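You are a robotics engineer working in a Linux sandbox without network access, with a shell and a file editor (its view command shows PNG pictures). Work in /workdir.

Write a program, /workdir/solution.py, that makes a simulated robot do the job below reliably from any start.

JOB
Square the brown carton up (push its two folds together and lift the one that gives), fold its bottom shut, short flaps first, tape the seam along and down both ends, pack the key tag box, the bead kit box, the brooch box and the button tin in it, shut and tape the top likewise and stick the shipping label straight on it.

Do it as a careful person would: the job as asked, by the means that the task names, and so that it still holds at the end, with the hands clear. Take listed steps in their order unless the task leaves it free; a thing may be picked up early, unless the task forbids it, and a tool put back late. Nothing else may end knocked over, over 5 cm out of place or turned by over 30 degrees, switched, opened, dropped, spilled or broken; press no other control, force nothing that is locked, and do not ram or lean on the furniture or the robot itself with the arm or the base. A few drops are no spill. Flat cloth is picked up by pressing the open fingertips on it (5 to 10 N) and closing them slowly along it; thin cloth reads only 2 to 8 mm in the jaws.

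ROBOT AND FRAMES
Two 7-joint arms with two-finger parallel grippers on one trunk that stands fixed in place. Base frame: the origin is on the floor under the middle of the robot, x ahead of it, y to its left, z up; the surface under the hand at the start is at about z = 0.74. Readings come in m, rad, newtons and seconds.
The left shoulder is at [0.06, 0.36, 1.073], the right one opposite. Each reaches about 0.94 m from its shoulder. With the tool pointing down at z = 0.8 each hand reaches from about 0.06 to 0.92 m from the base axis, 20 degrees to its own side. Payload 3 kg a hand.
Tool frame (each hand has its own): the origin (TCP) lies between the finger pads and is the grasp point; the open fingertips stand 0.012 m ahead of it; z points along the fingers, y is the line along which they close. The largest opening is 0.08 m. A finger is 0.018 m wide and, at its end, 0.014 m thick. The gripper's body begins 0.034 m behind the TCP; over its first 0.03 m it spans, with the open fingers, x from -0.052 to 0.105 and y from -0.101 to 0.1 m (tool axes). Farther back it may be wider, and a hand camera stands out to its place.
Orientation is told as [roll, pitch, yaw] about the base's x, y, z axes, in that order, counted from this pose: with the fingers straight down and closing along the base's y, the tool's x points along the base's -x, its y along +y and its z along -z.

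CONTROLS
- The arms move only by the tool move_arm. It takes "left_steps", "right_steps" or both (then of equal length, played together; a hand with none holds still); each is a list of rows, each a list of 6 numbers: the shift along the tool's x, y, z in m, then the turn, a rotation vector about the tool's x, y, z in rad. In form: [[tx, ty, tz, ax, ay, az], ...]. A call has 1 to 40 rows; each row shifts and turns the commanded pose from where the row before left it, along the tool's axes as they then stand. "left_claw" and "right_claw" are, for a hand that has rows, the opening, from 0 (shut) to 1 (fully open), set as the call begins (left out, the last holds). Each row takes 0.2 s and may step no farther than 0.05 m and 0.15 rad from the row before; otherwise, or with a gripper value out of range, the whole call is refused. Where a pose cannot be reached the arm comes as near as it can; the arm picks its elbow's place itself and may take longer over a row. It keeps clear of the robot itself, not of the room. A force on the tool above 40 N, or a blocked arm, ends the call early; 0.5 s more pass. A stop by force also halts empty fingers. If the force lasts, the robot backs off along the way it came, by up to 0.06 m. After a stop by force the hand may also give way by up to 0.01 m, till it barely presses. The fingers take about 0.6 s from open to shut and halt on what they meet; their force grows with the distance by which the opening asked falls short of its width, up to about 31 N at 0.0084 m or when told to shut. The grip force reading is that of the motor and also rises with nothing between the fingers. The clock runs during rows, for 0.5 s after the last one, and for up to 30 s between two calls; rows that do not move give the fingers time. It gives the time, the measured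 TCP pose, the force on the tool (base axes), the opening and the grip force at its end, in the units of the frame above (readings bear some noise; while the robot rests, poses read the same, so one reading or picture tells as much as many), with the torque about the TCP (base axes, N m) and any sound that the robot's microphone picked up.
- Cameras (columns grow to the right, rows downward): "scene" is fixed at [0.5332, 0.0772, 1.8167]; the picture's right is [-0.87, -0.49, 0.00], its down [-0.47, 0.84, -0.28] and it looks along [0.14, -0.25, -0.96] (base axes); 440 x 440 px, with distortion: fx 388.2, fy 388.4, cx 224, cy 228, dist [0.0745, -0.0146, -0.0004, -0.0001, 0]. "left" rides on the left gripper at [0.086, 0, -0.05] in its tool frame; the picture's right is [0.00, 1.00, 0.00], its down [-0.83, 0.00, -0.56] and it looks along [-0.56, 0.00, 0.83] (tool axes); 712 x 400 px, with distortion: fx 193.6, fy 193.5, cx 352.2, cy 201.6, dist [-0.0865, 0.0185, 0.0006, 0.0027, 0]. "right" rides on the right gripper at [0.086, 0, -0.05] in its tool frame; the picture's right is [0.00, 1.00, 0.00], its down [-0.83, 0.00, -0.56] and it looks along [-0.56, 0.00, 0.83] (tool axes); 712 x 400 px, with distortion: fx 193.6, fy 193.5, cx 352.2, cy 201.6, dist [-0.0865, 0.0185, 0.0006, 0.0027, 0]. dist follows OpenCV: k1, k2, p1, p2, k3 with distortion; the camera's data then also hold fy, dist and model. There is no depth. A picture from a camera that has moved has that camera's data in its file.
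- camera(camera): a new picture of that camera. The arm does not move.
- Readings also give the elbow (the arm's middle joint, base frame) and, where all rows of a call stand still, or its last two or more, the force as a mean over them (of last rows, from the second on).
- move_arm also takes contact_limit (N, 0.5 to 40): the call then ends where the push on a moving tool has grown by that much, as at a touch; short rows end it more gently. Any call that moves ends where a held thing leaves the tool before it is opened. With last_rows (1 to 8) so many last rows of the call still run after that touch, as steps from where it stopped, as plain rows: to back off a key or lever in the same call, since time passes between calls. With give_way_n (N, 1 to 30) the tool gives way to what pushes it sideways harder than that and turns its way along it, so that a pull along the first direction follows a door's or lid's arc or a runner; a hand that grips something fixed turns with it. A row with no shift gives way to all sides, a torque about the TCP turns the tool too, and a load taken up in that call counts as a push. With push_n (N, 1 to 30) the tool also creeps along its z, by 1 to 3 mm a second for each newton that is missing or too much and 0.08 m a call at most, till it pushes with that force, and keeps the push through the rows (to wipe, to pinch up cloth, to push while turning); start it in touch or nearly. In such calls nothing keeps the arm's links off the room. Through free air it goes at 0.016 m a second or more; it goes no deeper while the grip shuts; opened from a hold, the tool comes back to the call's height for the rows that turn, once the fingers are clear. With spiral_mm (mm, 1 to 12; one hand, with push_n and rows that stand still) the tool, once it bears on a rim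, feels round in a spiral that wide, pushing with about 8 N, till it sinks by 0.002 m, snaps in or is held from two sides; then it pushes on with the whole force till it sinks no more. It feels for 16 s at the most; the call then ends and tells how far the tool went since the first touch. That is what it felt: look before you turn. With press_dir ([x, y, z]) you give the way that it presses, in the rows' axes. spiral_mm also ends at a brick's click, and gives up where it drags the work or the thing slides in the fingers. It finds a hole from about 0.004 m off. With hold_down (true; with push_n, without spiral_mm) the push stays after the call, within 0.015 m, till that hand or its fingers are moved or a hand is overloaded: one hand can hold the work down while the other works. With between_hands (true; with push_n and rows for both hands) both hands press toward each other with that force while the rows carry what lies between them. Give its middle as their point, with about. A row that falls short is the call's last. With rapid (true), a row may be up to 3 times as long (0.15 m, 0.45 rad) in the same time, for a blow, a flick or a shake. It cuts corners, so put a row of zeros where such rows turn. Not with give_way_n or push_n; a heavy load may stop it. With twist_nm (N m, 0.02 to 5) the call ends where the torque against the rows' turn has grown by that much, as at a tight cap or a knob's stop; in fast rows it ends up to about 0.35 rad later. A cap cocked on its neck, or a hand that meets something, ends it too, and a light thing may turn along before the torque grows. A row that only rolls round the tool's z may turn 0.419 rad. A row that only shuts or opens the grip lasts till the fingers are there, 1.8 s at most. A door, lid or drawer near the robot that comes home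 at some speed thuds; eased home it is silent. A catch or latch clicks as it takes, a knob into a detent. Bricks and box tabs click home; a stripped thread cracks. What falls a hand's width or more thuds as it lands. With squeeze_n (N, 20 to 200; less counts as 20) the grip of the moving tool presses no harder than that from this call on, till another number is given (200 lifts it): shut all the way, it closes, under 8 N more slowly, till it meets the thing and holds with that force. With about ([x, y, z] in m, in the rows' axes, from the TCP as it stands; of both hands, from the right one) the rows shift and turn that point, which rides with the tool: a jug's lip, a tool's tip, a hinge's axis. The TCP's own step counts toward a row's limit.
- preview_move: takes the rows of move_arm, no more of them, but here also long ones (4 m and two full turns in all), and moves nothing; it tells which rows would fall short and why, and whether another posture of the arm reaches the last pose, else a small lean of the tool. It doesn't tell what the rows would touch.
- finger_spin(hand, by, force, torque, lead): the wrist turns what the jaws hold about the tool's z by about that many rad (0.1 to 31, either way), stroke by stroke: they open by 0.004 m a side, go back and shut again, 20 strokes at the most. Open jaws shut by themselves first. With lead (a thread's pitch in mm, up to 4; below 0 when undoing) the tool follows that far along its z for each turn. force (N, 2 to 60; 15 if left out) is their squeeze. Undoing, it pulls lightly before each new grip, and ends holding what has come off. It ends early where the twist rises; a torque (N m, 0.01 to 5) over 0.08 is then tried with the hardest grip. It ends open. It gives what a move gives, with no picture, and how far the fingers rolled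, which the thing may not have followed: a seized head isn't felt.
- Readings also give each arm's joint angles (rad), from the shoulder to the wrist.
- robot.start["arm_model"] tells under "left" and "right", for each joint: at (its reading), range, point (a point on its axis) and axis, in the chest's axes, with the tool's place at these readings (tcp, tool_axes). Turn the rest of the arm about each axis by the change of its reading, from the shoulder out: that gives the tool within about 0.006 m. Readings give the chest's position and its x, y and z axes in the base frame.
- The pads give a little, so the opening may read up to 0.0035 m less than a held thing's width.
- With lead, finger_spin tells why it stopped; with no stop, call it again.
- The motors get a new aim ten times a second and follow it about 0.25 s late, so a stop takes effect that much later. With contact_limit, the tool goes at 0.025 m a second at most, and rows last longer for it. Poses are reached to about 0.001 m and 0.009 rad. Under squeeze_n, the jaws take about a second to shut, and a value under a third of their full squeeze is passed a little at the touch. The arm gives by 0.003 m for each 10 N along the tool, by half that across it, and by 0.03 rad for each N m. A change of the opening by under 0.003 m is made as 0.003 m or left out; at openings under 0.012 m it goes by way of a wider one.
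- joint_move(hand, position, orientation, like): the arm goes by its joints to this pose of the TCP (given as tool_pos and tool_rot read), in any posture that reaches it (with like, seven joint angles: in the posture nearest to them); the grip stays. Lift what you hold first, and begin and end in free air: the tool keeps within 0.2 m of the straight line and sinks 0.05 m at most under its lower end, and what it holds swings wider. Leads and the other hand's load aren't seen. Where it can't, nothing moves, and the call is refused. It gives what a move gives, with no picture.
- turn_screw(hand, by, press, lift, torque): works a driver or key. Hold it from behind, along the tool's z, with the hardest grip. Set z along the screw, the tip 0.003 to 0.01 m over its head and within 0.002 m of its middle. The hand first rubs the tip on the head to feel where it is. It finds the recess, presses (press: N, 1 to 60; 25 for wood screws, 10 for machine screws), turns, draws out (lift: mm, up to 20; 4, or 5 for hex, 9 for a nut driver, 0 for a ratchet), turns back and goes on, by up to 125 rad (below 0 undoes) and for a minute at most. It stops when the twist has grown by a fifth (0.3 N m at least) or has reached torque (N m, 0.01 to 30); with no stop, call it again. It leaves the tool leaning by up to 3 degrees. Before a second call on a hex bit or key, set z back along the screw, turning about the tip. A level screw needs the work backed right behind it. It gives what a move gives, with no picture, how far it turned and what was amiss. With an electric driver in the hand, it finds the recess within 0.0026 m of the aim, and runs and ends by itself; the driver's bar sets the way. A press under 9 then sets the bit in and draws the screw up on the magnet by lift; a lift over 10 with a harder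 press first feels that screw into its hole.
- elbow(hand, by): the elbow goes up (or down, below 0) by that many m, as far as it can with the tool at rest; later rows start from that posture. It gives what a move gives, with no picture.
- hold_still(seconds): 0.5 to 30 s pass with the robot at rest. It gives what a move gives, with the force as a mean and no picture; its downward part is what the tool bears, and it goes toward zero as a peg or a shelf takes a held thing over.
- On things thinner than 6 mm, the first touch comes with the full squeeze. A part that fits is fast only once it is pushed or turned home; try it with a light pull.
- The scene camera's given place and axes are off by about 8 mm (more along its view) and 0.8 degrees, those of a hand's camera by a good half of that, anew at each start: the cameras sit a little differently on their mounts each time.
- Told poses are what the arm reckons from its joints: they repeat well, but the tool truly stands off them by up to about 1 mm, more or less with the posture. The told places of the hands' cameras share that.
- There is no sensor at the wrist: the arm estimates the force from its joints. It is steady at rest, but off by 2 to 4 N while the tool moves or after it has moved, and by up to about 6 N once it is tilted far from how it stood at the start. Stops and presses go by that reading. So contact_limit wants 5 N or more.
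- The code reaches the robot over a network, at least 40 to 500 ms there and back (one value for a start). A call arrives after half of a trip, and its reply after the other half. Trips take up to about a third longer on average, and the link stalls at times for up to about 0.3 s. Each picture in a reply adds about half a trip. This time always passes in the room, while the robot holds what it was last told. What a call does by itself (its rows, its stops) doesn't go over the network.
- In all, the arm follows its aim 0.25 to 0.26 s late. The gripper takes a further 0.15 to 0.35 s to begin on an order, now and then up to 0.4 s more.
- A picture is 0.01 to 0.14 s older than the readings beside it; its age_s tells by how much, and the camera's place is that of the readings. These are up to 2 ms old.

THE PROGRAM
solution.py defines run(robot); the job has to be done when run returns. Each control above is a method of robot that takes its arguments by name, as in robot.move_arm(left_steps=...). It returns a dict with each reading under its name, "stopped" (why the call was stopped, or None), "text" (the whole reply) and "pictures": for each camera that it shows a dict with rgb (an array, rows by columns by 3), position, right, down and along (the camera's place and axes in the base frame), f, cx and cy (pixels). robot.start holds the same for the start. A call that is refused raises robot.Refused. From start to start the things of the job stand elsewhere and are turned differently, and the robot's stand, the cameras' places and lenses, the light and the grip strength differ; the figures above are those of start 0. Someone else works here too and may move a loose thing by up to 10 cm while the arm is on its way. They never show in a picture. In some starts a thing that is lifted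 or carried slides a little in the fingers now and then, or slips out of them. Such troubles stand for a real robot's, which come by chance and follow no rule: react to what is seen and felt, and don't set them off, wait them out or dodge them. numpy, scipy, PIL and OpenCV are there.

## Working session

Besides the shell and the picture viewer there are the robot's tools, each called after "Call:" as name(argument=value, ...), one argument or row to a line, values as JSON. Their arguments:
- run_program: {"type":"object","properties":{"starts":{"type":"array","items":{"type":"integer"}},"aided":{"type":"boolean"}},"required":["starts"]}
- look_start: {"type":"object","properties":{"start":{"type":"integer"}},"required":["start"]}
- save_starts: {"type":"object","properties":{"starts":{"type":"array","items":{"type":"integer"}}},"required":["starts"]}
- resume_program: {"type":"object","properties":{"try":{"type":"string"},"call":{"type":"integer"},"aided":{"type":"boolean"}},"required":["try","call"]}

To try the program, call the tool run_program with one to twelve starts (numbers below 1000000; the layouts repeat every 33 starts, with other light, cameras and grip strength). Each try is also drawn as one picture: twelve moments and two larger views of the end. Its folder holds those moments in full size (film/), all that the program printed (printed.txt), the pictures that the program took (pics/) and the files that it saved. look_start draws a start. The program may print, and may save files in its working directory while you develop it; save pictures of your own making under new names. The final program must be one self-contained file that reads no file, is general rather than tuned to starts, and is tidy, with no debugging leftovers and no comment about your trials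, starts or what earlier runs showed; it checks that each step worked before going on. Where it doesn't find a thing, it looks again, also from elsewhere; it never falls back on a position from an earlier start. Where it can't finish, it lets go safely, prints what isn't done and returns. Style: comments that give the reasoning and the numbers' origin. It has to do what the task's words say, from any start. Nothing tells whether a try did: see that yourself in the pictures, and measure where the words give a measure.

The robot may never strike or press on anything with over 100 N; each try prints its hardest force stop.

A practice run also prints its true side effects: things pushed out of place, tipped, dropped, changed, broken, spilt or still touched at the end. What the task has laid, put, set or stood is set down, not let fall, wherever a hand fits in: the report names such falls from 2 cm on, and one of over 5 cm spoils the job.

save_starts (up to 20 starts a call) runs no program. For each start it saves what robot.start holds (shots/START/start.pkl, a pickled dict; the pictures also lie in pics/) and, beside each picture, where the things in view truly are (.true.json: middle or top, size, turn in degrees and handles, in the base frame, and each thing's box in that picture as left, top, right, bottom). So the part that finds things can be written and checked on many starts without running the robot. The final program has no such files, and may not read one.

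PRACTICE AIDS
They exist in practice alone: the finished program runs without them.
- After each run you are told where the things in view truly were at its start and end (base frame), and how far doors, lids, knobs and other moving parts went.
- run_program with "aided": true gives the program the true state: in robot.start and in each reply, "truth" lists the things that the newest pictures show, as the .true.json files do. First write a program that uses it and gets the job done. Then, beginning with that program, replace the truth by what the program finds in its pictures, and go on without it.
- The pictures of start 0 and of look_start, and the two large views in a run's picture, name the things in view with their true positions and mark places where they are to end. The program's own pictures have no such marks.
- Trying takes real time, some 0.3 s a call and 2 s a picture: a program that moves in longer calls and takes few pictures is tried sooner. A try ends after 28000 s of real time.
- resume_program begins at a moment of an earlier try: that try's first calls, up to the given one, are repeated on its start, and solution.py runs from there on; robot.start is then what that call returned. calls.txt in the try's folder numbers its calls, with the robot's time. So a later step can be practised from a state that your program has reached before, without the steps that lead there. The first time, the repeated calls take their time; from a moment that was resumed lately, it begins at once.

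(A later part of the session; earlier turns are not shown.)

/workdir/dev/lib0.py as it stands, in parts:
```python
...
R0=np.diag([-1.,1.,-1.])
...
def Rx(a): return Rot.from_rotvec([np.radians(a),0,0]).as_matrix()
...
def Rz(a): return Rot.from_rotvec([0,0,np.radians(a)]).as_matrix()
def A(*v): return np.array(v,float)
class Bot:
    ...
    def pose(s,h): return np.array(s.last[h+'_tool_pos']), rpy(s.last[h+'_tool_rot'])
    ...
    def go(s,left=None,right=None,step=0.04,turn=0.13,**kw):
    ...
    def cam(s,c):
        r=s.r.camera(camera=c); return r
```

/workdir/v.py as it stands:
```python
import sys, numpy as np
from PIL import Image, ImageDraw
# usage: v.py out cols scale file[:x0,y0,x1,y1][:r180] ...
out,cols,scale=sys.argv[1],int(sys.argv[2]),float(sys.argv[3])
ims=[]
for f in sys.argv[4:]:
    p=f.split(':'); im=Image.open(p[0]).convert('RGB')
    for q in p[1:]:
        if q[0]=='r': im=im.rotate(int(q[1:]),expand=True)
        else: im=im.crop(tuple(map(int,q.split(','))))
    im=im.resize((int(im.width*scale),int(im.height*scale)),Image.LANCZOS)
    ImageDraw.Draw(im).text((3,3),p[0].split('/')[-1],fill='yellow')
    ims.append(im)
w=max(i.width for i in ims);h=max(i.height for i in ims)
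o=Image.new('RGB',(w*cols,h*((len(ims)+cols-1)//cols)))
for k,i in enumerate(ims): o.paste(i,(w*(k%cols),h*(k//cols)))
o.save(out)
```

View /workdir/tmp/a.png

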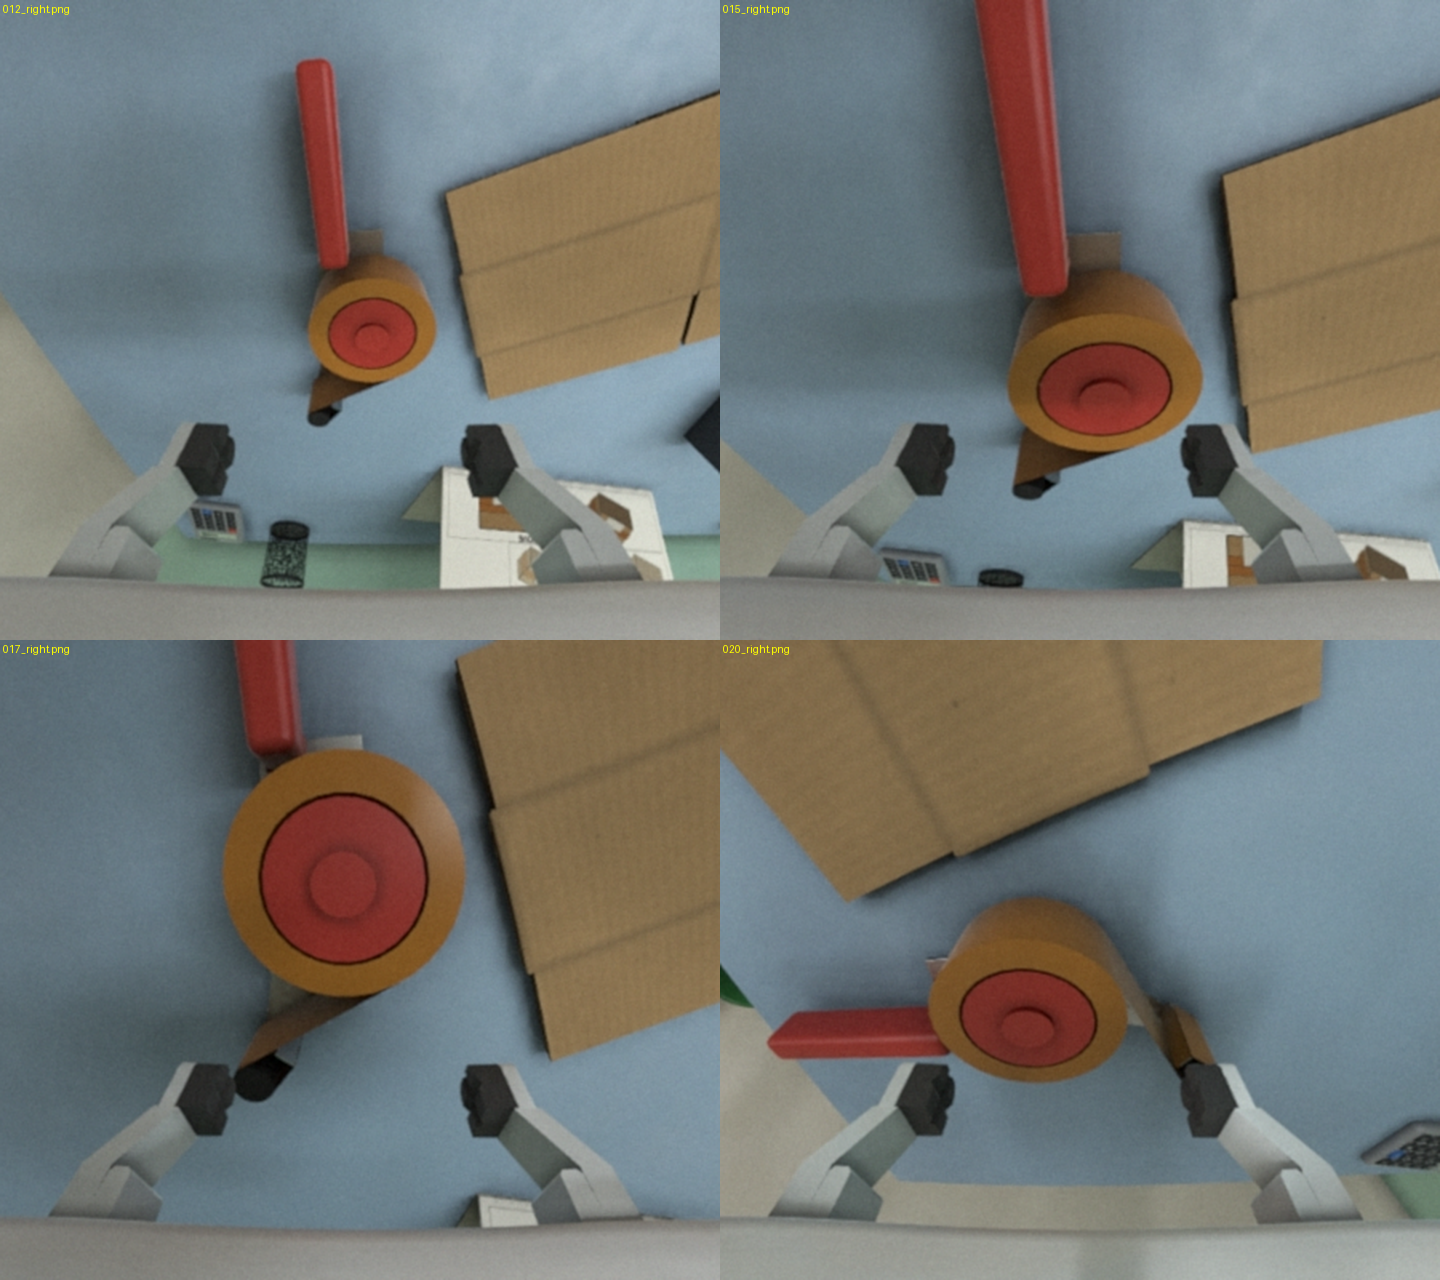

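View /workdir/tmp/b.png

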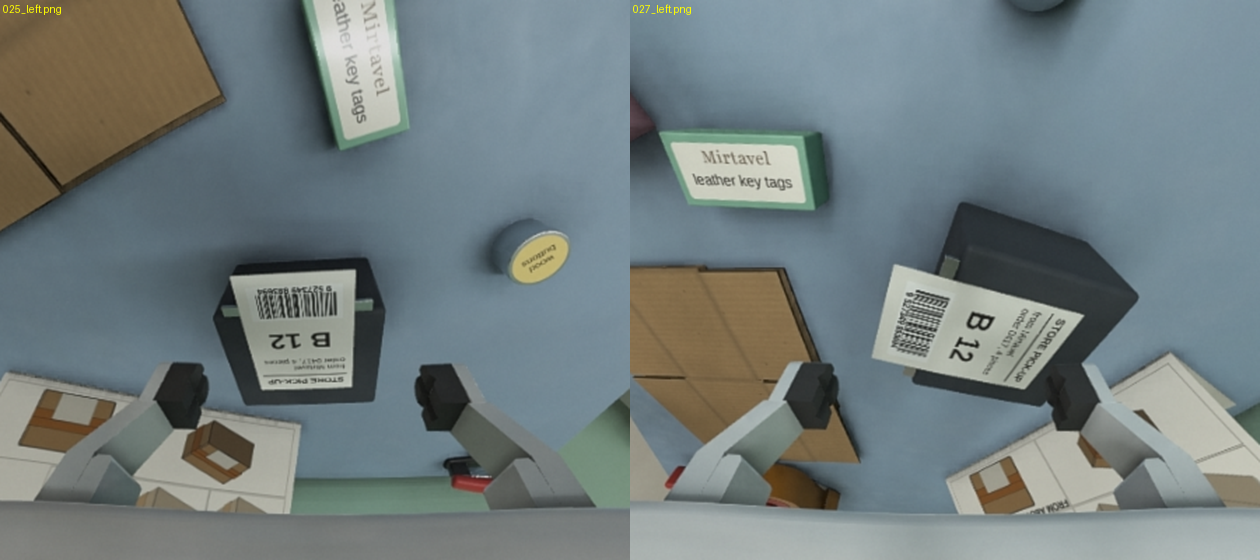

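```bash
cd /workdir; cat > dev/e2.py <<'EOF'
def run(robot):
    b=Bot(robot)
    P=A(0.66,0.45,0.9)
    b.go(left=(P,R0),left_claw=0.0)
    def probe(R,z0,claw,name):
        b.go(left=(A(P[0],P[1],0.9),None),left_claw=claw)
        b.go(left=(A(P[0],P[1],0.9),R))
        b.go(left=(A(P[0],P[1],z0),R))
        r=b.go(left=(A(P[0],P[1],0.73),R),step=0.004,contact_limit=6)
        p,Rm=b.pose('left')
        print('PROBE',name,claw,'h=%.4f'%(p[2]-0.74),'down in tool',np.round(Rm.T@A(0,0,-1),3),r['left_torque'],r['left_contact_force'],r['left_joint angles'])
    probe(R0,0.77,0.0,'down')
    print(b.last['text'])
    for i in range(2):
        r=robot.move_arm(left_steps=[[0,0,0,0,0,0]]*2); print('zero',r['left_tool_pos'],r['left_contact_force'])
    r=robot.move_arm(left_steps=[[0,0,0.002,0,0,0]]*1); print('push',r['left_tool_pos'],r['left_contact_force'])
    r=robot.move_arm(left_steps=[[0,0,0.002,0,0,0]]*1); print('push',r['left_tool_pos'],r['left_contact_force'])
    for i in range(3):
        r=robot.move_arm(left_steps=[[0,0,0,0,0,0]]*2); print('zero',r['left_tool_pos'],r['left_contact_force'])
    r=robot.move_arm(right_steps=[[0,0,0,0,0,0]]*2); print('other',r['left_tool_pos'],r['left_contact_force'])
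    r=robot.move_arm(left_steps=[[0,0,-0.02,0,0,0]]*1); print('back 20',r['left_tool_pos'],r['left_contact_force'])
    b.last=r
    probe(R0,0.77,1.0,'down open')
    for a,z in ((20,0.77),(35,0.79),(50,0.81),(65,0.84)):
        probe(Rx(-a)@R0,z+0.02,0.0,'roll %d'%a)
    probe(Rx(-35)@R0,0.82,1.0,'roll 35 open')
    for a,z in ((20,0.77),(35,0.78),(50,0.79),(65,0.80),(78,0.83)):
        probe(Rx(-a)@Rz(90)@R0,z+0.03,0.0,'yaw90 tilt %d'%a)
    b.go(left=(A(P[0],P[1],0.9),None)); b.go(left=(A(P[0],P[1],0.9),R0))
    for a,z in ((20,0.77),(35,0.78),(50,0.79),(65,0.80),(78,0.83)):
        probe(Rx(-a)@Rz(-90)@R0,z+0.03,0.0,'yaw-90 tilt %d'%a)
    b.go(left=(A(P[0],P[1],0.95),None)); b.go(left=(A(P[0],P[1],0.95),R0))
    b.go(left=(A(0.62,0.08,0.95),R0),left_claw=1.0)
    b.go(right=(A(0.62,-0.12,1.0),Rx(50)@Rz(90)@R0)); b.cam('right')
    b.go(left=(A(0.62,0.08,0.95),Rz(-90)@R0));b.cam('right')
    b.go(left=(A(0.62,0.08,0.95),Rz(-45)@R0),left_claw=0);b.cam('right')
EOF
cat dev/lib0.py dev/e2.py > solution.py
```

```text
(no output)
```

Call:
run_program(
  starts=[1],
)

```text
start 1: the program ran to its end; ended at 192 s after 89 calls; force stops 1, the hardest at 40 N; side effects: none; picture: runs/005_start1/film.png
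truly, at the start (base frame, m): brown carton middle [0.634, -0.112, 0.742], turned -68.0 degrees; key tag box middle [0.692, 0.117, 0.754], turned 17.0 degrees; brown carton inside top [0.592, -0.129, 0.818], turned -68.0 degrees; bead kit box middle [0.558, 0.233, 0.757], turned 63.0 degrees; brooch box middle [0.58, 0.118, 0.756], turned -141.0 degrees; button tin middle [0.818, 0.276, 0.754], turned -49.0 degrees; shipping label middle [0.86, 0.084, 0.815], turned -86.0 degrees; brown carton back bottom flap middle [0.606, -0.284, 0.751], turned to 0.0 degrees (shut 90.0, open 0.0); brown carton front bottom flap middle [0.551, -0.145, 0.742], turned to 0.0 degrees (shut 90.0, open 0.0); brown carton left bottom flap middle [0.542, -0.111, 0.748], turned to 0.0 degrees (shut 90.0, open 0.0); brown carton back wall middle [0.689, -0.252, 0.751], turned to 178.0 degrees (shut 90.0, open 0.0); brown carton left wall middle [0.621, -0.08, 0.748], turned to 2.0 degrees (shut 90.0, open 0.0); brown carton back top flap middle [0.772, -0.219, 0.751], turned to 0.0 degrees (shut 90.0, open 0.0); red tape gun middle [0.682, -0.465, 0.769], turned 4.0 degrees; brown carton front top flap middle [0.717, -0.08, 0.742], turned to 0.0 degrees (shut 90.0, open 0.0); brown carton left top flap middle [0.7, -0.048, 0.748], turned to 0.0 degrees (shut 90.0, open 0.0)
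truly, at the end (base frame, m): brown carton middle [0.634, -0.112, 0.742], turned -68.0 degrees; key tag box middle [0.692, 0.117, 0.754], turned 17.0 degrees; brown carton inside top [0.592, -0.129, 0.818], turned -68.0 degrees; bead kit box middle [0.558, 0.233, 0.757], turned 63.0 degrees; brooch box middle [0.58, 0.118, 0.756], turned -141.0 degrees; button tin middle [0.818, 0.276, 0.754], turned -49.0 degrees; shipping label middle [0.86, 0.084, 0.815], turned -86.0 degrees; brown carton left top flap middle [0.7, -0.048, 0.748], turned to 0.0 degrees (shut 90.0, open 0.0); brown carton left wall middle [0.621, -0.08, 0.748], turned to 2.0 degrees (shut 90.0, open 0.0); brown carton left bottom flap middle [0.542, -0.111, 0.748], turned to 0.0 degrees (shut 90.0, open 0.0); brown carton front bottom flap middle [0.551, -0.145, 0.742], turned to 0.0 degrees (shut 90.0, open 0.0); brown carton front top flap middle [0.717, -0.08, 0.742], turned to 0.0 degrees (shut 90.0, open 0.0); brown carton back wall middle [0.689, -0.252, 0.751], turned to 178.0 degrees (shut 90.0, open 0.0); brown carton back bottom flap middle [0.606, -0.284, 0.751], turned to 0.0 degrees (shut 90.0, open 0.0); brown carton back top flap middle [0.772, -0.219, 0.751], turned to 0.0 degrees (shut 90.0, open 0.0); label feeder middle [0.886, 0.085, 0.777], turned -86.0 degrees
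truly, parts that move: brown carton back bottom flap turns from 90 (shut) to 0 (open) degrees: 0 at the start, 0 to 0 on the way, 0 at the end; brown carton front bottom flap turns from 90 (shut) to 0 (open) degrees: 0 at the start, 0 to 0 on the way, 0 at the end; brown carton left bottom flap turns from 90 (shut) to 0 (open) degrees: 0 at the start, 0 to 0 on the way, 0 at the end; brown carton back wall turns from 90 (shut) to 0 (open) degrees: 178 at the start, 178 to 178 on the way, 178 at the end; brown carton left wall turns from 90 (shut) to 0 (open) degrees: 2 at the start, 2 to 2 on the way, 2 at the end; brown carton back top flap turns from 90 (shut) to 0 (open) degrees: 0 at the start, 0 to 0 on the way, 0 at the end; brown carton front top flap turns from 90 (shut) to 0 (open) degrees: 0 at the start, 0 to 0 on the way, 0 at the end; brown carton left top flap turns from 90 (shut) to 0 (open) degrees: 0 at the start, 0 to 0 on the way, 0 at the end
1] 0.3 F [-2.8, 0.2, -2.5] w 0.0 stop None t 150.9
go left [0.66 0.45 0.82] err [-1.1  0.3 -0.6] 0.5 F [-2.6, 1.3, -2.5] w 0.0 stop None t 152.6
go left [0.66 0.45 0.73] err [ 0.3  0.1 51.6] 0.4 F [-2.4, -0.1, -1.4] w 0.0 stop stopped in row 12 (left hand): the force on the tool changed by as much as was asked; the commanded pose now lies on the row's line, as far along as the tool got t 155.9
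PROBE yaw-90 tilt 50 0.0 h=0.0416 down in tool [0.766 0.005 0.643] [-0.11, 0.01, 0.32] [-2.4, -0.1, -1.4] [-0.801, 0.909, 0.52, 1.714, 0.461, 1.016, -2.279]
go left [0.66 0.45 0.9 ] err [-1.5  0.2  0.9] 0.5 F [-3.0, 0.2, -1.4] w 0.0 stop None t 157.7
go left [0.66 0.45 0.9 ] err [ 0.6 -0.1 -0.2] 0.1 F [-3.3, 1.5, -3.3] w 0.0 stop None t 159.4
go left [0.66 0.45 0.83] err [ 0.3 -0.2  0.3] 0.2 F [-2.5, 0.1, -2.6] w 0.0 stop None t 160.8
go left [0.66 0.45 0.73] err [ 0.9  0.5 77.8] 0.2 F [-3.2, -0.3, -0.4] w 0.0 stop stopped in row 8 (left hand): the force on the tool changed by as much as was asked; the commanded pose now lies on the row's line, as far along as the tool got t 163.3
PROBE yaw-90 tilt 65 0.0 h=0.0678 down in tool [ 0.905 -0.001  0.426] [-0.14, 0.02, 0.43] [-3.2, -0.3, -0.4] [-0.883, 0.993, 0.572, 1.613, 0.552, 1.239, -2.33]
go left [0.66 0.45 0.9 ] err [-0.5  0.2  0. ] 0.1 F [-2.9, 1.1, -2.4] w 0.0 stop None t 164.9
go left [0.66 0.45 0.9 ] err [ 0.3 -0.8  0.7] 0.3 F [-3.8, 1.6, -3.0] w 0.0 stop None t 166.3
go left [0.66 0.45 0.86] err [-0.3  0.2 -0.1] 0.3 F [-3.8, 0.9, -2.7] w 0.0 stop None t 167.6
go left [0.66 0.45 0.73] err [ -0.4   0.7 101.9] 0.3 F [-2.4, 1.7, -3.2] w 0.0 stop stopped in row 9 (left hand): the force on the tool changed by as much as was asked; the commanded pose now lies on the row's line, as far along as the tool got t 170.4
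PROBE yaw-90 tilt 78 0.0 h=0.0919 down in tool [0.977 0.001 0.211] [-0.4, 0.04, 0.3] [-2.4, 1.7, -3.2] [-0.944, 1.077, 0.618, 1.539, 0.628, 1.414, -2.335]
go left [0.66 0.45 0.95] err [0.4 0.4 0.5] 0.1 F [-1.9, 1.3, -4.0] w 0.0 stop None t 171.9
go left [0.66 0.45 0.95] err [0.3 0.6 0.3] 0.4 F [-0.5, 0.2, -0.7] w 0.0 stop None t 176.3
go left [0.62 0.08 0.95] err [ 0.1 -0.6  1.2] 0.2 F [-0.2, 0.4, -0.3] w 0.08 stop None t 179.2
go right [ 0.62 -0.12  1.  ] err [0.5 0.3 0.4] 0.3 F [-0.1, -0.8, 1.3] w 0.08 stop None t 183.0
go left [0.62 0.08 0.95] err [ 0.4  0.5 -0.6] 0.2 F [-1.0, -1.4, -1.4] w 0.08 stop None t 187.5
go left [0.62 0.08 0.95] err [-0.5  0.3  0.8] 0.3 F [-1.1, -0.3, 0.0] w 0.0 stop None t 190.6
```

```bash
cd /workdir; R=$(ls -d runs/* | tail -1); echo $R; grep -v '^go' $R/printed.txt; ls $R/pics | grep png
```

```text
runs/005_start1
PROBE down 0.0 h=0.0126 down in tool [0.002 0.003 1.   ] [0.08, 0.11, 0.03] [-1.1, 0.4, -1.5] [-0.106, 0.702, -0.038, 1.957, 0.061, 0.482, -0.192]
time_s: 8.8
left_tool_pos: [0.6598, 0.4497, 0.7526]
left_tool_rot: [-0.003, -0.002, 0.0]
left_contact_force: [-1.1, 0.4, -1.5]
left_torque: [0.08, 0.11, 0.03]
left_width: 0.0
left_gripper_force: 25.0
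left_joint angles: [-0.106, 0.702, -0.038, 1.957, 0.061, 0.482, -0.192]
left_elbow: [0.3251, 0.3921, 1.261]
right_tool_pos: [0.5186, -0.2482, 1.0049]
right_tool_rot: [0.0, 0.0, 0.0]
right_contact_force: [0.6, -1.6, 1.6]
right_torque: [0.06, 0.19, 0.09]
right_width: 0.08
right_gripper_force: 0.1
right_joint angles: [0.145, -0.14, 0.094, 2.414, 0.017, 0.867, 0.227]
right_elbow: [0.096, -0.3468, 1.3971]
left joints allow a turn about the tool's z of: [4.189, -2.793]
chest position: [-0.0001, 0.0, 1.073]
chest axes: [[1.0, 0.0, 0.0], [0.0, 1.0, 0.0], [0.0, 0.0, 1.0]]
stopped in row 7 (left hand): the force on the tool changed by as much as was asked; the commanded pose now lies on the row's line, as far along as the tool got
zero [0.6599, 0.4497, 0.7525] [-1.3, 0.4, -1.6]
zero [0.6599, 0.4497, 0.7525] [-1.1, 0.5, -1.5]
push [0.6599, 0.4497, 0.7525] [-2.9, -0.1, 2.4]
push [0.6599, 0.4497, 0.7525] [-4.8, -0.3, 6.6]
zero [0.6599, 0.4497, 0.7525] [-4.7, -0.4, 7.0]
zero [0.6599, 0.4497, 0.7525] [-4.8, -0.4, 6.8]
zero [0.6599, 0.4497, 0.7525] [-4.8, -0.4, 6.9]
other [0.6599, 0.4497, 0.7525] [-4.8, -0.4, 6.9]
back 20 [0.6597, 0.4495, 0.7685] [-0.8, -0.5, -0.5]
PROBE down open 1.0 h=0.0122 down in tool [-0.004 -0.     1.   ] [0.18, -0.06, -0.11] [-0.8, -0.3, 1.3] [-0.105, 0.703, -0.042, 1.953, 0.056, 0.489, -0.185]
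PROBE roll 20 0.0 h=0.0162 down in tool [-0.002  0.34   0.94 ] [-0.11, 0.02, 0.15] [-2.2, 0.8, -1.4] [-0.305, 0.73, 0.103, 1.876, 0.443, 0.67, -0.592]
PROBE roll 35 0.0 h=0.0246 down in tool [-0.002  0.566  0.824] [-0.3, -0.08, 0.26] [-2.7, 0.7, -2.0] [-0.417, 0.77, 0.155, 1.792, 0.625, 0.878, -0.766]
PROBE roll 50 0.0 h=0.0493 down in tool [0.    0.763 0.646] [-0.26, -0.05, 0.29] [-3.1, 0.6, -1.0] [-0.522, 0.815, 0.195, 1.7, 0.738, 1.133, -0.855]
PROBE roll 65 0.0 h=0.0720 down in tool [-0.005  0.903  0.43 ] [-0.31, 0.12, 0.4] [-2.3, 0.5, -2.0] [-0.611, 0.89, 0.236, 1.599, 0.82, 1.37, -0.883]
PROBE roll 35 open 1.0 h=0.0412 down in tool [-0.002  0.572  0.82 ] [-0.04, 0.03, 0.25] [-2.6, 0.8, 0.4] [-0.428, 0.735, 0.164, 1.808, 0.616, 0.901, -0.754]
PROBE yaw90 tilt 20 0.0 h=0.0146 down in tool [-0.34 -0.    0.94] [-0.02, 0.05, 0.02] [-1.5, 0.1, -1.0] [-0.154, 0.733, -0.054, 1.861, 0.597, 0.712, 0.885]
PROBE yaw90 tilt 35 0.0 h=0.0151 down in tool [-0.572 -0.002  0.82 ] [0.05, -0.15, 0.17] [-2.0, -0.2, -0.9] [-0.265, 0.789, -0.014, 1.765, 0.766, 0.939, 0.719]
PROBE yaw90 tilt 50 0.0 h=0.0148 down in tool [-0.766  0.002  0.643] [-0.05, -0.09, 0.19] [-3.1, -0.8, -1.9] [-0.37, 0.885, 0.021, 1.646, 0.873, 1.178, 0.625]
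PROBE yaw90 tilt 65 0.0 h=0.0283 down in tool [-0.907 -0.005  0.421] [-0.41, -0.14, 0.45] [-3.5, -0.2, -3.1] [-0.468, 0.983, 0.061, 1.522, 0.939, 1.429, 0.604]
PROBE yaw90 tilt 78 0.0 h=0.0412 down in tool [-0.977  0.001  0.213] [-0.42, 0.05, 0.49] [-3.5, 0.3, -3.2] [-0.545, 1.079, 0.106, 1.412, 0.991, 1.62, 0.607]
PROBE yaw-90 tilt 20 0.0 h=0.0148 down in tool [0.342 0.005 0.94 ] [0.06, 0.03, 0.13] [-2.1, -1.1, -0.2] [-0.565, 0.773, 0.367, 1.888, 0.136, 0.625, -1.969]
PROBE yaw-90 tilt 35 0.0 h=0.0153 down in tool [0.57  0.    0.821] [-0.1, -0.13, 0.27] [-3.5, 0.8, 1.0] [-0.691, 0.855, 0.454, 1.799, 0.325, 0.789, -2.175]
PROBE yaw-90 tilt 50 0.0 h=0.0416 down in tool [0.766 0.005 0.643] [-0.11, 0.01, 0.32] [-2.4, -0.1, -1.4] [-0.801, 0.909, 0.52, 1.714, 0.461, 1.016, -2.279]
PROBE yaw-90 tilt 65 0.0 h=0.0678 down in tool [ 0.905 -0.001  0.426] [-0.14, 0.02, 0.43] [-3.2, -0.3, -0.4] [-0.883, 0.993, 0.572, 1.613, 0.552, 1.239, -2.33]
PROBE yaw-90 tilt 78 0.0 h=0.0919 down in tool [0.977 0.001 0.211] [-0.4, 0.04, 0.3] [-2.4, 1.7, -3.2] [-0.944, 1.077, 0.618, 1.539, 0.628, 1.414, -2.335]
000_left.png
000_right.png
000_scene.png
110_right.png
113_right.png
115_right.png
```

```bash
cd /workdir; R=runs/005_start1; grep -n -B2 -A1 'stop stopped' $R/printed.txt | grep -v 'as much as was asked' | grep 'stopped' | cut -c1-400; P=$R/pics; python3 v.py tmp/a.png 3 1.1 $P/110_right.png:130,0,580,400:r180 $P/113_right.png:130,0,580,400:r180 $P/115_right.png:130,0,580,400:r180
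```

```text
50:go left [0.66 0.45 0.73] err [ 0.1  0.3 34.6] 0.6 F [-2.7, 0.7, -2.0] w 0.009 stop stopped in row 14 (left hand): the force on the tool passed its limit at 40 N (the readings are from after the stop); the commanded pose is now the measured one t 46.4
```

View /workdir/tmp/a.png

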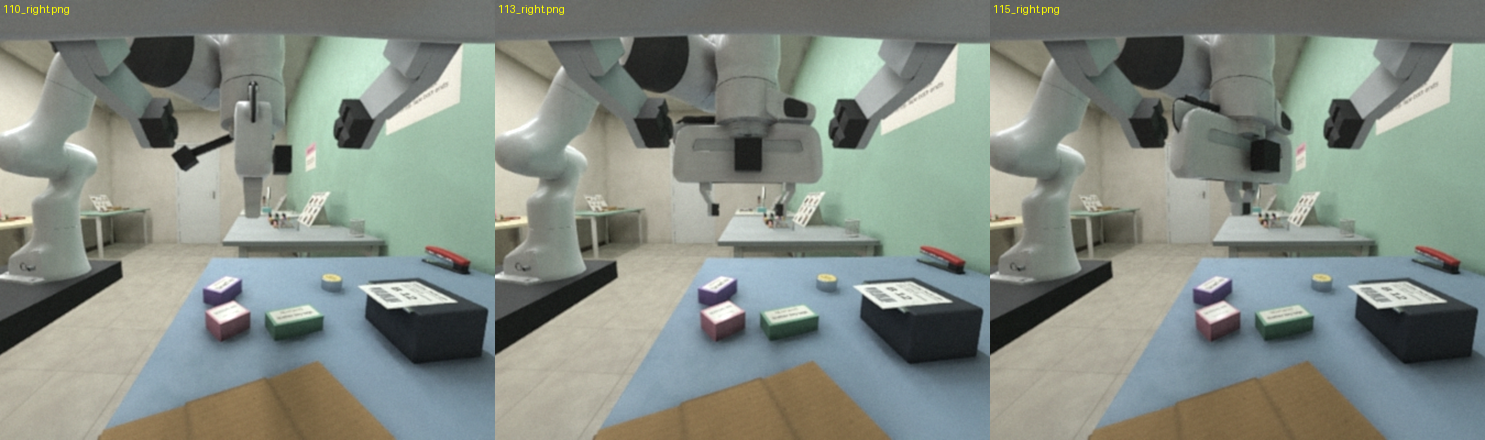

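```bash
cd /workdir; cat > dev/core.py <<'EOF'
import numpy as np, cv2, pickle, json
from scipy.spatial.transform import Rotation as Rot
from PIL import Image
HANDS=('left','right')
R0=np.diag([-1.,1.,-1.])
UP=np.array([0.,0.,1.])
TABLE=0.74
def vec(*v): return np.array(v,float)
def unit(v): return np.asarray(v,float)/np.linalg.norm(v)
def turn(axis,deg): return Rot.from_rotvec(unit(axis)*np.radians(deg)).as_matrix()
def Rx(a): return turn((1,0,0),a)
def Ry(a): return turn((0,1,0),a)
def Rz(a): return turn((0,0,1),a)
def sind(a): return np.sin(np.radians(a))
def cosd(a): return np.cos(np.radians(a))
def pose(p=(0,0,0),R=np.eye(3)):
    T=np.eye(4); T[:3,:3]=R; T[:3,3]=p; return T
def inv(T): return pose(-T[:3,:3].T@T[:3,3],T[:3,:3].T)
def at(T,p): return np.asarray(p,float)@T[:3,:3].T+T[:3,3]
def shifted(T,d): return pose(T[:3,3]+d,T[:3,:3])
def axes(z,x):
    z=unit(z); x=unit(np.asarray(x,float)-np.dot(x,z)*z); return np.column_stack([x,np.cross(z,x),z])
def tip_pose(point,R,tip): return pose(np.asarray(point)-R@np.asarray(tip,float),R)
def about(point,axis,deg):
    R=turn(axis,deg); return pose(point-R@point,R)
def angle_between(A,B): return np.degrees(Rot.from_matrix(A[:3,:3].T@B[:3,:3]).magnitude())
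def blend(A,B,s):
    rv=Rot.from_matrix(A[:3,:3].T@B[:3,:3]).as_rotvec()
    return pose(A[:3,3]+s*(B[:3,3]-A[:3,3]),A[:3,:3]@Rot.from_rotvec(rv*s).as_matrix())
LOG=open('log.txt','w')
def log(*a):
    print(*[np.round(x,4).tolist() if isinstance(x,(np.ndarray,float)) else x for x in a],file=LOG); LOG.flush()
class Arms:
    def __init__(s,robot):
        s.robot=robot; s.now=robot.start; s.aim={h:s.measured(h) for h in HANDS}; s.calls=0; s.truth={}
        s.note(robot.start)
    def note(s,r):
        for t in r.get('truth') or []: s.truth[t['name'].replace('brown carton ','')]=t
    def measured(s,h):
        return pose(s.now[h+'_tool_pos'],Rot.from_euler('xyz',s.now[h+'_tool_rot']).as_matrix()@R0)
    def force(s,h): return np.array(s.now[h+'_contact_force'])
    def width(s,h): return s.now[h+'_width']
    def joints(s,h): return np.array(s.now[h+'_joint angles'])
    def move(s,left=None,right=None,step=0.035,spin=6.5,claw={},dwell=0,**kw):
        paths={h:([p] if isinstance(p,np.ndarray) else list(p)) for h,p in zip(HANDS,(left,right)) if p is not None}
        dense={h:[s.aim[h]] for h in paths}
        for k in range(len(next(iter(paths.values())))):
            n=1
            for h in paths:
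                A,B=dense[h][-1],paths[h][k]
                n=max(n,int(np.ceil(np.linalg.norm(A[:3,3]-B[:3,3])/step-1e-6)),int(np.ceil(angle_between(A,B)/spin-1e-6)))
            for h in paths:
                A=dense[h][-1]; dense[h]+=[blend(A,paths[h][k],(i+1)/n) for i in range(n)]
        for h in dense: dense[h]+=[dense[h][-1]]*dwell
        N=len(next(iter(dense.values())))-1
        for i in range(0,N,40):
            args=dict(kw)
            for h,d in dense.items():
                rows=[]
                for A,B in zip(d[i:i+40],d[i+1:i+41]):
                    D=inv(A)@B; rows.append([float(x) for x in (*D[:3,3],*Rot.from_matrix(D[:3,:3]).as_rotvec())])
                args[h+'_steps']=rows
                if h in claw and i==0: args[h+'_claw']=float(np.clip(claw[h]/0.08,0,1))
            s.now=s.robot.move_arm(**args); s.calls+=1
            for h,d in dense.items():
                s.aim[h]=s.measured(h) if s.now['stopped'] else d[min(i+40,N)]
            if s.now['stopped']: break
        extra=[l for l in s.now['text'].split('\n') if not l.startswith(('time_s','left','right','chest'))]
        for h in dense:
            M=s.measured(h)
            log('#%d t%.0f'%(s.calls,s.now['time_s']),h[0].upper(),M[:3,3],'err',np.round((M[:3,3]-dense[h][-1][:3,3])*1000,1),'%.1f'%angle_between(M,dense[h][-1]),'F',s.force(h),'T',s.now[h+'_torque'],'w',s.width(h),s.now[h+'_gripper_force'])
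        if extra: log('   >>',' | '.join(extra)[:300])
        return s.now['stopped']
    def jump(s,h,T,like=None):
        kw={} if like is None else {'like':[float(x) for x in like]}
        s.now=s.robot.joint_move(hand=h,position=[float(x) for x in T[:3,3]],orientation=[float(x) for x in Rot.from_matrix(T[:3,:3]@R0).as_euler('xyz')],**kw); s.calls+=1
        s.aim[h]=T; M=s.measured(h)
        log('#%d t%.0f jump'%(s.calls,s.now['time_s']),h,M[:3,3],'err',np.round((M[:3,3]-T[:3,3])*1000,1),'%.1f'%angle_between(M,T),s.joints(h),s.now['stopped'])
    def grip(s,h,w,**kw): return s.move(**{h:s.aim[h]},claw={h:w},**kw)
    def wait(s,t): s.now=s.robot.hold_still(seconds=t); s.calls+=1
    def look(s,c):
        r=s.robot.camera(camera=c); s.calls+=1; s.note(r); s.fresh=[t['name'].replace('brown carton ','') for t in r.get('truth') or []]
        return r['pictures'][c]
    def tell(s,c='scene',tag=''):
        s.look(c); T=s.truth
        out=[]
        for n in s.fresh:
            t=T[n]
            if 'now' in t: out.append('%s=%.0f'%(''.join(w[:2] for w in n.split()[:2]),t['now']))
        for n in ('brown carton','red tape gun'):
            if n in s.fresh: out.append('%s %s yaw %s tilt %s'%(n,T[n]['centre'],T[n]['yaw'],T[n]['tilt']))
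        log('  TRUTH#%d'%s.calls,tag,' '.join(sorted(out)))
EOF
cat > dev/e3.py <<'EOF'
def run(robot):
    b=Arms(robot)
    t=b.truth['brown carton']
    C=pose((*t['centre'][:2],TABLE),Rz(t['yaw']))   # x: left fold -> right fold, y: to the top flaps
    ex=C[:3,0]; ey=C[:3,1]
    def Lp(x,z,tilt):   # camera outward
        R=axes(-UP*cosd(tilt)+ex*sind(tilt),-ex)
        return tip_pose(at(C,(x,0,z)),R,(-0.009,0,0.012))
    def Rp(x,z,tilt):   # camera inward
        R=axes(-UP*cosd(tilt)-ex*sind(tilt),-ex)
        return tip_pose(at(C,(x,0,z)),R,(0.009,0,0.012))
    b.move(left=Lp(-0.125,0.08,0),right=Rp(0.275,0.08,0),claw={'left':0.04,'right':0.04})
    b.move(left=Lp(-0.125,0.002,0),right=Rp(0.275,0.002,0),step=0.01)
    b.tell('right'); b.tell('left')
    for d in (0.010,0.003,0.0,-0.002,-0.004):
        b.move(left=Lp(-0.111-d,0.002,0),right=Rp(0.261+d,0.002,0),step=0.004)
    b.tell('right')
    for a in (5,10,20,30,40):
        sh=0.15*(1-cosd(a))*0.7
        b.move(left=Lp(-0.111+0.003+sh,0.002,a*0.3),right=Rp(0.111-0.003+sh+0.15*cosd(a),0.002+0.15*sind(a-2),0),step=0.006)
        b.tell('scene',a)
    b.tell('right'); b.tell('left')
EOF
cat dev/core.py dev/e3.py > solution.py
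cat > last.sh <<'EOF'
#!/bin/bash
R=$(ls -dt /workdir/runs/* | head -1); echo $R
EOF
chmod +x last.sh
```

```text
(no output)
```

Call:
run_program(
  starts=[1],
  aided=true,
)

```text
start 1: the program ran to its end; ended at 28 s after 22 calls; force stops 2, the hardest at 42 N; side effects: order carton right is still touched; order carton left is still touched; picture: runs/006_start1/film.png
truly, at the start (base frame, m): brown carton middle [0.634, -0.112, 0.742], turned -68.0 degrees; key tag box middle [0.692, 0.117, 0.754], turned 17.0 degrees; brown carton inside top [0.592, -0.129, 0.818], turned -68.0 degrees; bead kit box middle [0.558, 0.233, 0.757], turned 63.0 degrees; brooch box middle [0.58, 0.118, 0.756], turned -141.0 degrees; button tin middle [0.818, 0.276, 0.754], turned -49.0 degrees; shipping label middle [0.86, 0.084, 0.815], turned -86.0 degrees; brown carton back bottom flap middle [0.606, -0.284, 0.751], turned to 0.0 degrees (shut 90.0, open 0.0); brown carton front bottom flap middle [0.551, -0.145, 0.742], turned to 0.0 degrees (shut 90.0, open 0.0); brown carton left bottom flap middle [0.542, -0.111, 0.748], turned to 0.0 degrees (shut 90.0, open 0.0); brown carton back wall middle [0.689, -0.252, 0.751], turned to 178.0 degrees (shut 90.0, open 0.0); brown carton left wall middle [0.621, -0.08, 0.748], turned to 2.0 degrees (shut 90.0, open 0.0); brown carton back top flap middle [0.772, -0.219, 0.751], turned to 0.0 degrees (shut 90.0, open 0.0); red tape gun middle [0.682, -0.465, 0.769], turned 4.0 degrees; brown carton front top flap middle [0.717, -0.08, 0.742], turned to 0.0 degrees (shut 90.0, open 0.0); brown carton left top flap middle [0.7, -0.048, 0.748], turned to 0.0 degrees (shut 90.0, open 0.0)
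truly, at the end (base frame, m): brown carton middle [0.638, -0.12, 0.768], turned -69.0 degrees; key tag box middle [0.692, 0.117, 0.754], turned 17.0 degrees; brown carton inside top [0.59, -0.119, 0.843], turned -69.0 degrees; bead kit box middle [0.558, 0.233, 0.757], turned 63.0 degrees; brooch box middle [0.58, 0.118, 0.756], turned -141.0 degrees; button tin middle [0.818, 0.276, 0.754], turned -49.0 degrees; shipping label middle [0.86, 0.084, 0.815], turned -86.0 degrees; brown carton left wall middle [0.625, -0.086, 0.766], turned to 2.0 degrees (shut 90.0, open 0.0); brown carton left top flap middle [0.704, -0.055, 0.766], turned to 0.0 degrees (shut 90.0, open 0.0); brown carton left bottom flap middle [0.546, -0.118, 0.766], turned to 0.0 degrees (shut 90.0, open 0.0); brown carton back wall middle [0.691, -0.253, 0.812], turned to 178.0 degrees (shut 90.0, open 0.0); red tape gun middle [0.683, -0.476, 0.769], turned 2.0 degrees; brown carton front top flap middle [0.721, -0.087, 0.768], turned to -0.0 degrees (shut 90.0, open 0.0); brown carton front bottom flap middle [0.555, -0.152, 0.768], turned to 0.0 degrees (shut 90.0, open 0.0); brown carton back top flap middle [0.773, -0.221, 0.812], turned to 0.0 degrees (shut 90.0, open 0.0); brown carton back bottom flap middle [0.608, -0.286, 0.812], turned to 0.0 degrees (shut 90.0, open 0.0)
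truly, parts that move: brown carton back bottom flap turns from 90 (shut) to 0 (open) degrees: 0 at the start, 0 to 0 on the way, 0 at the end; brown carton front bottom flap turns from 90 (shut) to 0 (open) degrees: 0 at the start, 0 to 0 on the way, 0 at the end; brown carton left bottom flap turns from 90 (shut) to 0 (open) degrees: 0 at the start, 0 to 0 on the way, 0 at the end; brown carton back wall turns from 90 (shut) to 0 (open) degrees: 178 at the start, 178 to 178 on the way, 178 at the end; brown carton left wall turns from 90 (shut) to 0 (open) degrees: 2 at the start, 2 to 2 on the way, 2 at the end; brown carton back top flap turns from 90 (shut) to 0 (open) degrees: 0 at the start, 0 to 0 on the way, 0 at the end; brown carton front top flap turns from 90 (shut) to 0 (open) degrees: 0 at the start, 0 to 0 on the way, -0 at the end; brown carton left top flap turns from 90 (shut) to 0 (open) degrees: 0 at the start, 0 to 0 on the way, 0 at the end
```

```bash
cd /workdir; R=$(./last.sh); echo $R; ls $R $R/pics | grep -v json | tr '\n' ' '; cat $R/log.txt
```

```text
/workdir/runs/006_start1
/workdir/runs/006_start1: calls.txt film film.png log.txt pics printed.txt solution.py  /workdir/runs/006_start1/pics: 000_left.png 000_right.png 000_scene.png 004_right.png 005_left.png 012_right.png 014_scene.png 016_scene.png 018_scene.png 020_scene.png 022_scene.png 023_right.png 024_left.png #1 t3 L [0.5837, 0.0117, 0.8317] err [-0.1, -0.5, -0.3] 0.3 F [-1.1, -0.2, -0.8] T [0.11, 0.05, 0.04] w 0.04 0.1
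#1 t3 R [0.7407, -0.375, 0.8324] err [0.3, 0.3, 0.4] 0.4 F [0.8, -1.4, 1.6] T [0.14, 0.19, 0.11] w 0.04 0.0
#2 t6 L [0.5838, 0.0126, 0.7529] err [-0.0, 0.4, -1.1] 0.2 F [-0.4, 0.7, -0.5] T [-0.14, 0.18, 0.09] w 0.04 0.1
#2 t6 R [0.7388, -0.3757, 0.753] err [-1.6, -0.4, -1.0] 0.6 F [0.8, -1.8, 3.5] T [0.14, 0.14, 0.24] w 0.0399 0.1
   >> stops so far: 1, the hardest at 41 N | stopped in row 8 (right hand): the force on the tool passed its limit at 41 N (the readings are from after the stop); the commanded pose is now the measured one
  TRUTH#3  babo=0 bato=0 bawa=178 brown carton [0.634, -0.112, 0.742] yaw -68.0 tilt 0 frbo=0 frto=0 lebo=0 leto=0 lewa=2 red tape gun [0.683, -0.476, 0.769] yaw 2.0 tilt 0
  TRUTH#4  babo=0 bato=0 bawa=178 brown carton [0.634, -0.112, 0.742] yaw -68.0 tilt 0 frbo=0 frto=0 lebo=0 leto=0 lewa=2 red tape gun [0.683, -0.476, 0.769] yaw 2.0 tilt 0
#5 t9 L [0.5854, 0.0086, 0.7545] err [0.1, 0.1, 0.5] 0.2 F [-1.2, -0.4, -0.5] T [-0.01, 0.14, -0.05] w 0.04 0.0
#5 t9 R [0.7393, -0.371, 0.7546] err [0.4, 0.6, 0.6] 0.3 F [0.4, -2.8, -1.2] T [0.21, 0.06, 0.12] w 0.04 0.0
   >> stops so far: 1, the hardest at 41 N
#6 t10 L [0.5879, 0.0027, 0.7541] err [-0.0, 0.7, 0.1] 0.2 F [-0.9, -0.4, 0.1] T [0.07, -0.03, -0.01] w 0.04 0.0
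#6 t10 R [0.7371, -0.3648, 0.7542] err [0.8, 0.3, 0.2] 0.3 F [1.0, -2.2, 0.0] T [0.13, 0.02, -0.02] w 0.04 0.0
   >> stops so far: 1, the hardest at 41 N
#7 t11 L [0.5887, -0.0005, 0.754] err [-0.3, 0.2, 0.0] 0.2 F [-0.6, 0.6, -1.8] T [-0.11, 0.16, 0.08] w 0.04 0.1
#7 t11 R [0.7358, -0.3612, 0.7543] err [0.7, 1.1, 0.3] 0.3 F [1.2, -1.7, -1.0] T [0.11, 0.03, -0.01] w 0.04 0.0
   >> stops so far: 1, the hardest at 41 N
#8 t12 L [0.5897, -0.0022, 0.7546] err [-0.1, 0.4, 0.6] 0.2 F [-1.2, 1.3, -0.9] T [0.11, 0.27, -0.01] w 0.04 0.3
#8 t12 R [0.7351, -0.3611, 0.754] err [0.7, -0.6, 0.0] 0.4 F [2.0, -3.7, -0.4] T [0.21, 0.03, 0.0] w 0.04 0.0
   >> stops so far: 1, the hardest at 41 N
#9 t14 L [0.59, -0.0023, 0.7543] err [-0.5, 2.1, 0.3] 0.4 F [-4.6, 6.3, 2.8] T [0.14, 0.27, -0.2] w 0.0402 0.6
#9 t14 R [0.7353, -0.361, 0.7544] err [1.7, -2.4, 0.4] 0.4 F [4.5, -8.6, -0.3] T [0.17, 0.08, 0.04] w 0.04 0.1
   >> stops so far: 1, the hardest at 41 N
  TRUTH#10  babo=0 bato=0 bawa=178 brown carton [0.634, -0.112, 0.742] yaw -68.0 tilt 0 frbo=0 frto=0 lebo=0 leto=0 lewa=2 red tape gun [0.683, -0.476, 0.769] yaw 2.0 tilt 0
#11 t16 L [0.5892, -0.0025, 0.7541] err [-1.0, 1.1, 0.3] 0.5 F [-2.0, 5.9, 0.3] T [-0.02, 0.41, -0.03] w 0.04 0.5
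#11 t16 R [0.7354, -0.3608, 0.7628] err [1.4, -1.4, 0.9] 0.5 F [2.7, -6.2, -0.3] T [0.14, 0.05, -0.01] w 0.04 0.1
   >> stops so far: 1, the hardest at 41 N
  TRUTH#12 5 babo=0 bato=0 bawa=178 brown carton [0.633, -0.112, 0.744] yaw -68.0 tilt 1 frbo=0 frto=0 lebo=0 leto=0 lewa=2 red tape gun [0.683, -0.476, 0.769] yaw 2.0 tilt 0
#13 t18 L [0.5893, -0.0024, 0.7534] err [-1.2, 2.0, -0.1] 0.5 F [-4.8, 7.3, 1.9] T [0.08, 0.04, 0.23] w 0.04 0.6
#13 t18 R [0.7354, -0.3608, 0.7755] err [1.6, -1.9, 0.6] 0.5 F [2.9, -8.4, -1.2] T [-0.07, 0.06, 0.07] w 0.04 0.0
   >> stops so far: 1, the hardest at 41 N
  TRUTH#14 10 babo=0 bato=0 bawa=178 brown carton [0.634, -0.113, 0.748] yaw -68.0 tilt 3 frbo=0 frto=0 lebo=0 leto=0 lewa=2 red tape gun [0.683, -0.476, 0.769] yaw 2.0 tilt 0
#15 t21 L [0.5909, -0.0037, 0.753] err [-1.2, 4.6, 0.0] 0.8 F [-7.3, 11.8, 3.2] T [0.22, 0.01, -0.11] w 0.0399 0.0
#15 t21 R [0.7349, -0.3604, 0.8019] err [1.9, -3.4, 1.5] 0.8 F [5.1, -10.7, 1.1] T [0.01, 0.0, 0.0] w 0.04 0.2
   >> stops so far: 1, the hardest at 41 N
  TRUTH#16 20 babo=0 bato=0 bawa=178 brown carton [0.635, -0.114, 0.756] yaw -68.0 tilt 7 frbo=0 frto=0 lebo=0 leto=0 lewa=2 red tape gun [0.683, -0.476, 0.769] yaw 2.0 tilt 0
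#17 t23 L [0.5931, -0.0075, 0.7535] err [-1.7, 7.4, 1.1] 1.2 F [-10.4, 18.0, 6.7] T [0.42, 0.28, -0.32] w 0.0398 0.1
#17 t23 R [0.7346, -0.361, 0.8269] err [2.8, -7.0, 2.5] 1.0 F [7.5, -15.8, 3.1] T [-0.1, 0.1, 0.08] w 0.04 0.0
   >> stops so far: 1, the hardest at 41 N
  TRUTH#18 30 babo=0 bato=0 bawa=178 brown carton [0.636, -0.117, 0.764] yaw -68.0 tilt 11 frbo=0 frto=0 lebo=0 leto=0 lewa=2 red tape gun [0.683, -0.476, 0.769] yaw 2.0 tilt 0
#19 t26 L [0.5945, -0.01, 0.7536] err [-4.0, 14.2, 1.7] 2.7 F [-2.5, 2.3, 1.2] T [-0.11, 0.11, 0.15] w 0.04 0.1
#19 t26 R [0.7349, -0.3615, 0.8424] err [4.8, -11.7, -3.9] 1.3 F [1.8, -0.8, 2.2] T [-0.02, 0.12, 0.04] w 0.04 0.0
   >> stops so far: 2, the hardest at 42 N | stopped in row 4 (left hand): the force on the tool passed its limit at 42 N (the readings are from after the stop); the commanded pose is now the measured one
  TRUTH#20 40 babo=0 bato=0 bawa=178 brown carton [0.638, -0.12, 0.768] yaw -69.0 tilt 13 frbo=0 frto=0 lebo=0 leto=0 lewa=2 red tape gun [0.683, -0.476, 0.769] yaw 2.0 tilt 0
  TRUTH#21  babo=0 bato=0 bawa=178 brown carton [0.638, -0.12, 0.768] yaw -69.0 tilt 13 frbo=0 frto=0 lebo=0 leto=0 lewa=2 red tape gun [0.683, -0.476, 0.769] yaw 2.0 tilt 0
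  TRUTH#22  babo=0 bato=0 bawa=178 brown carton [0.638, -0.12, 0.768] yaw -69.0 tilt 13 frbo=0 frto=-0 lebo=0 leto=0 lewa=2 red tape gun [0.683, -0.476, 0.769] yaw 2.0 tilt 0
```

```bash
cd /workdir; sed -i "s/extra=\[l for l in s.now\['text'\].split('\\\\n') if not l.startswith(('time_s','left','right','chest'))\]/extra=[l for l in s.now['text'].split('\\\\n') if not l.startswith(('time_s','left','right','chest','stops so far'))]/" dev/core.py; grep -n "extra=" dev/core.py
cat > dev/e3.py <<'EOF'
def run(robot):
    b=Arms(robot)
    t=b.truth['brown carton']
    C=pose((*t['centre'][:2],TABLE),Rz(t['yaw']))   # x: left fold -> right fold, y: to the top flaps
    ex=C[:3,0]; ey=C[:3,1]
    def Lp(x,z,tilt):   # camera outward
        R=axes(-UP*cosd(tilt)+ex*sind(tilt),-ex)
        return tip_pose(at(C,(x,0,z)),R,(-0.009,0,0.012))
    def Rp(x,z,tilt):   # camera inward
        R=axes(-UP*cosd(tilt)-ex*sind(tilt),-ex)
        return tip_pose(at(C,(x,0,z+0.018*sind(tilt))),R,(0.009,0,0.012))
    b.move(left=Lp(-0.122,0.08,0),right=Rp(0.275,0.08,0),claw={'left':0.04,'right':0.04})
    b.move(left=Lp(-0.122,0.001,0),right=Rp(0.275,0.001,0),step=0.01)
    b.move(left=Lp(-0.111+0.005,0.001,0),right=Rp(0.261-0.005,0.001,0),step=0.004)
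    for a in (3,6,10,20,30,45,60,75,88):
        sh=0.22*(1-cosd(a))*0.5
        pre=0.005 if a<15 else 0.002
        b.move(left=Lp(0.111+pre-sh-0.222*cosd(a),0.001+0.22*sind(a)-(0.006 if a>25 else 0),0),right=Rp(0.261-pre-sh,0.001,max(0,a-35)),step=0.006)
        b.tell('scene',a)
    b.tell('right'); b.tell('left')
    b.move(left=shifted(b.aim['left'],-0.05*ex),step=0.005);b.tell()
    b.move(left=shifted(b.aim['left'],-0.07*ex),step=0.005);b.tell()
    b.wait(3); b.tell()
EOF
cat dev/core.py dev/e3.py > solution.py
```

```text
68:        extra=[l for l in s.now['text'].split('\n') if not l.startswith(('time_s','left','right','chest','stops so far'))]
```

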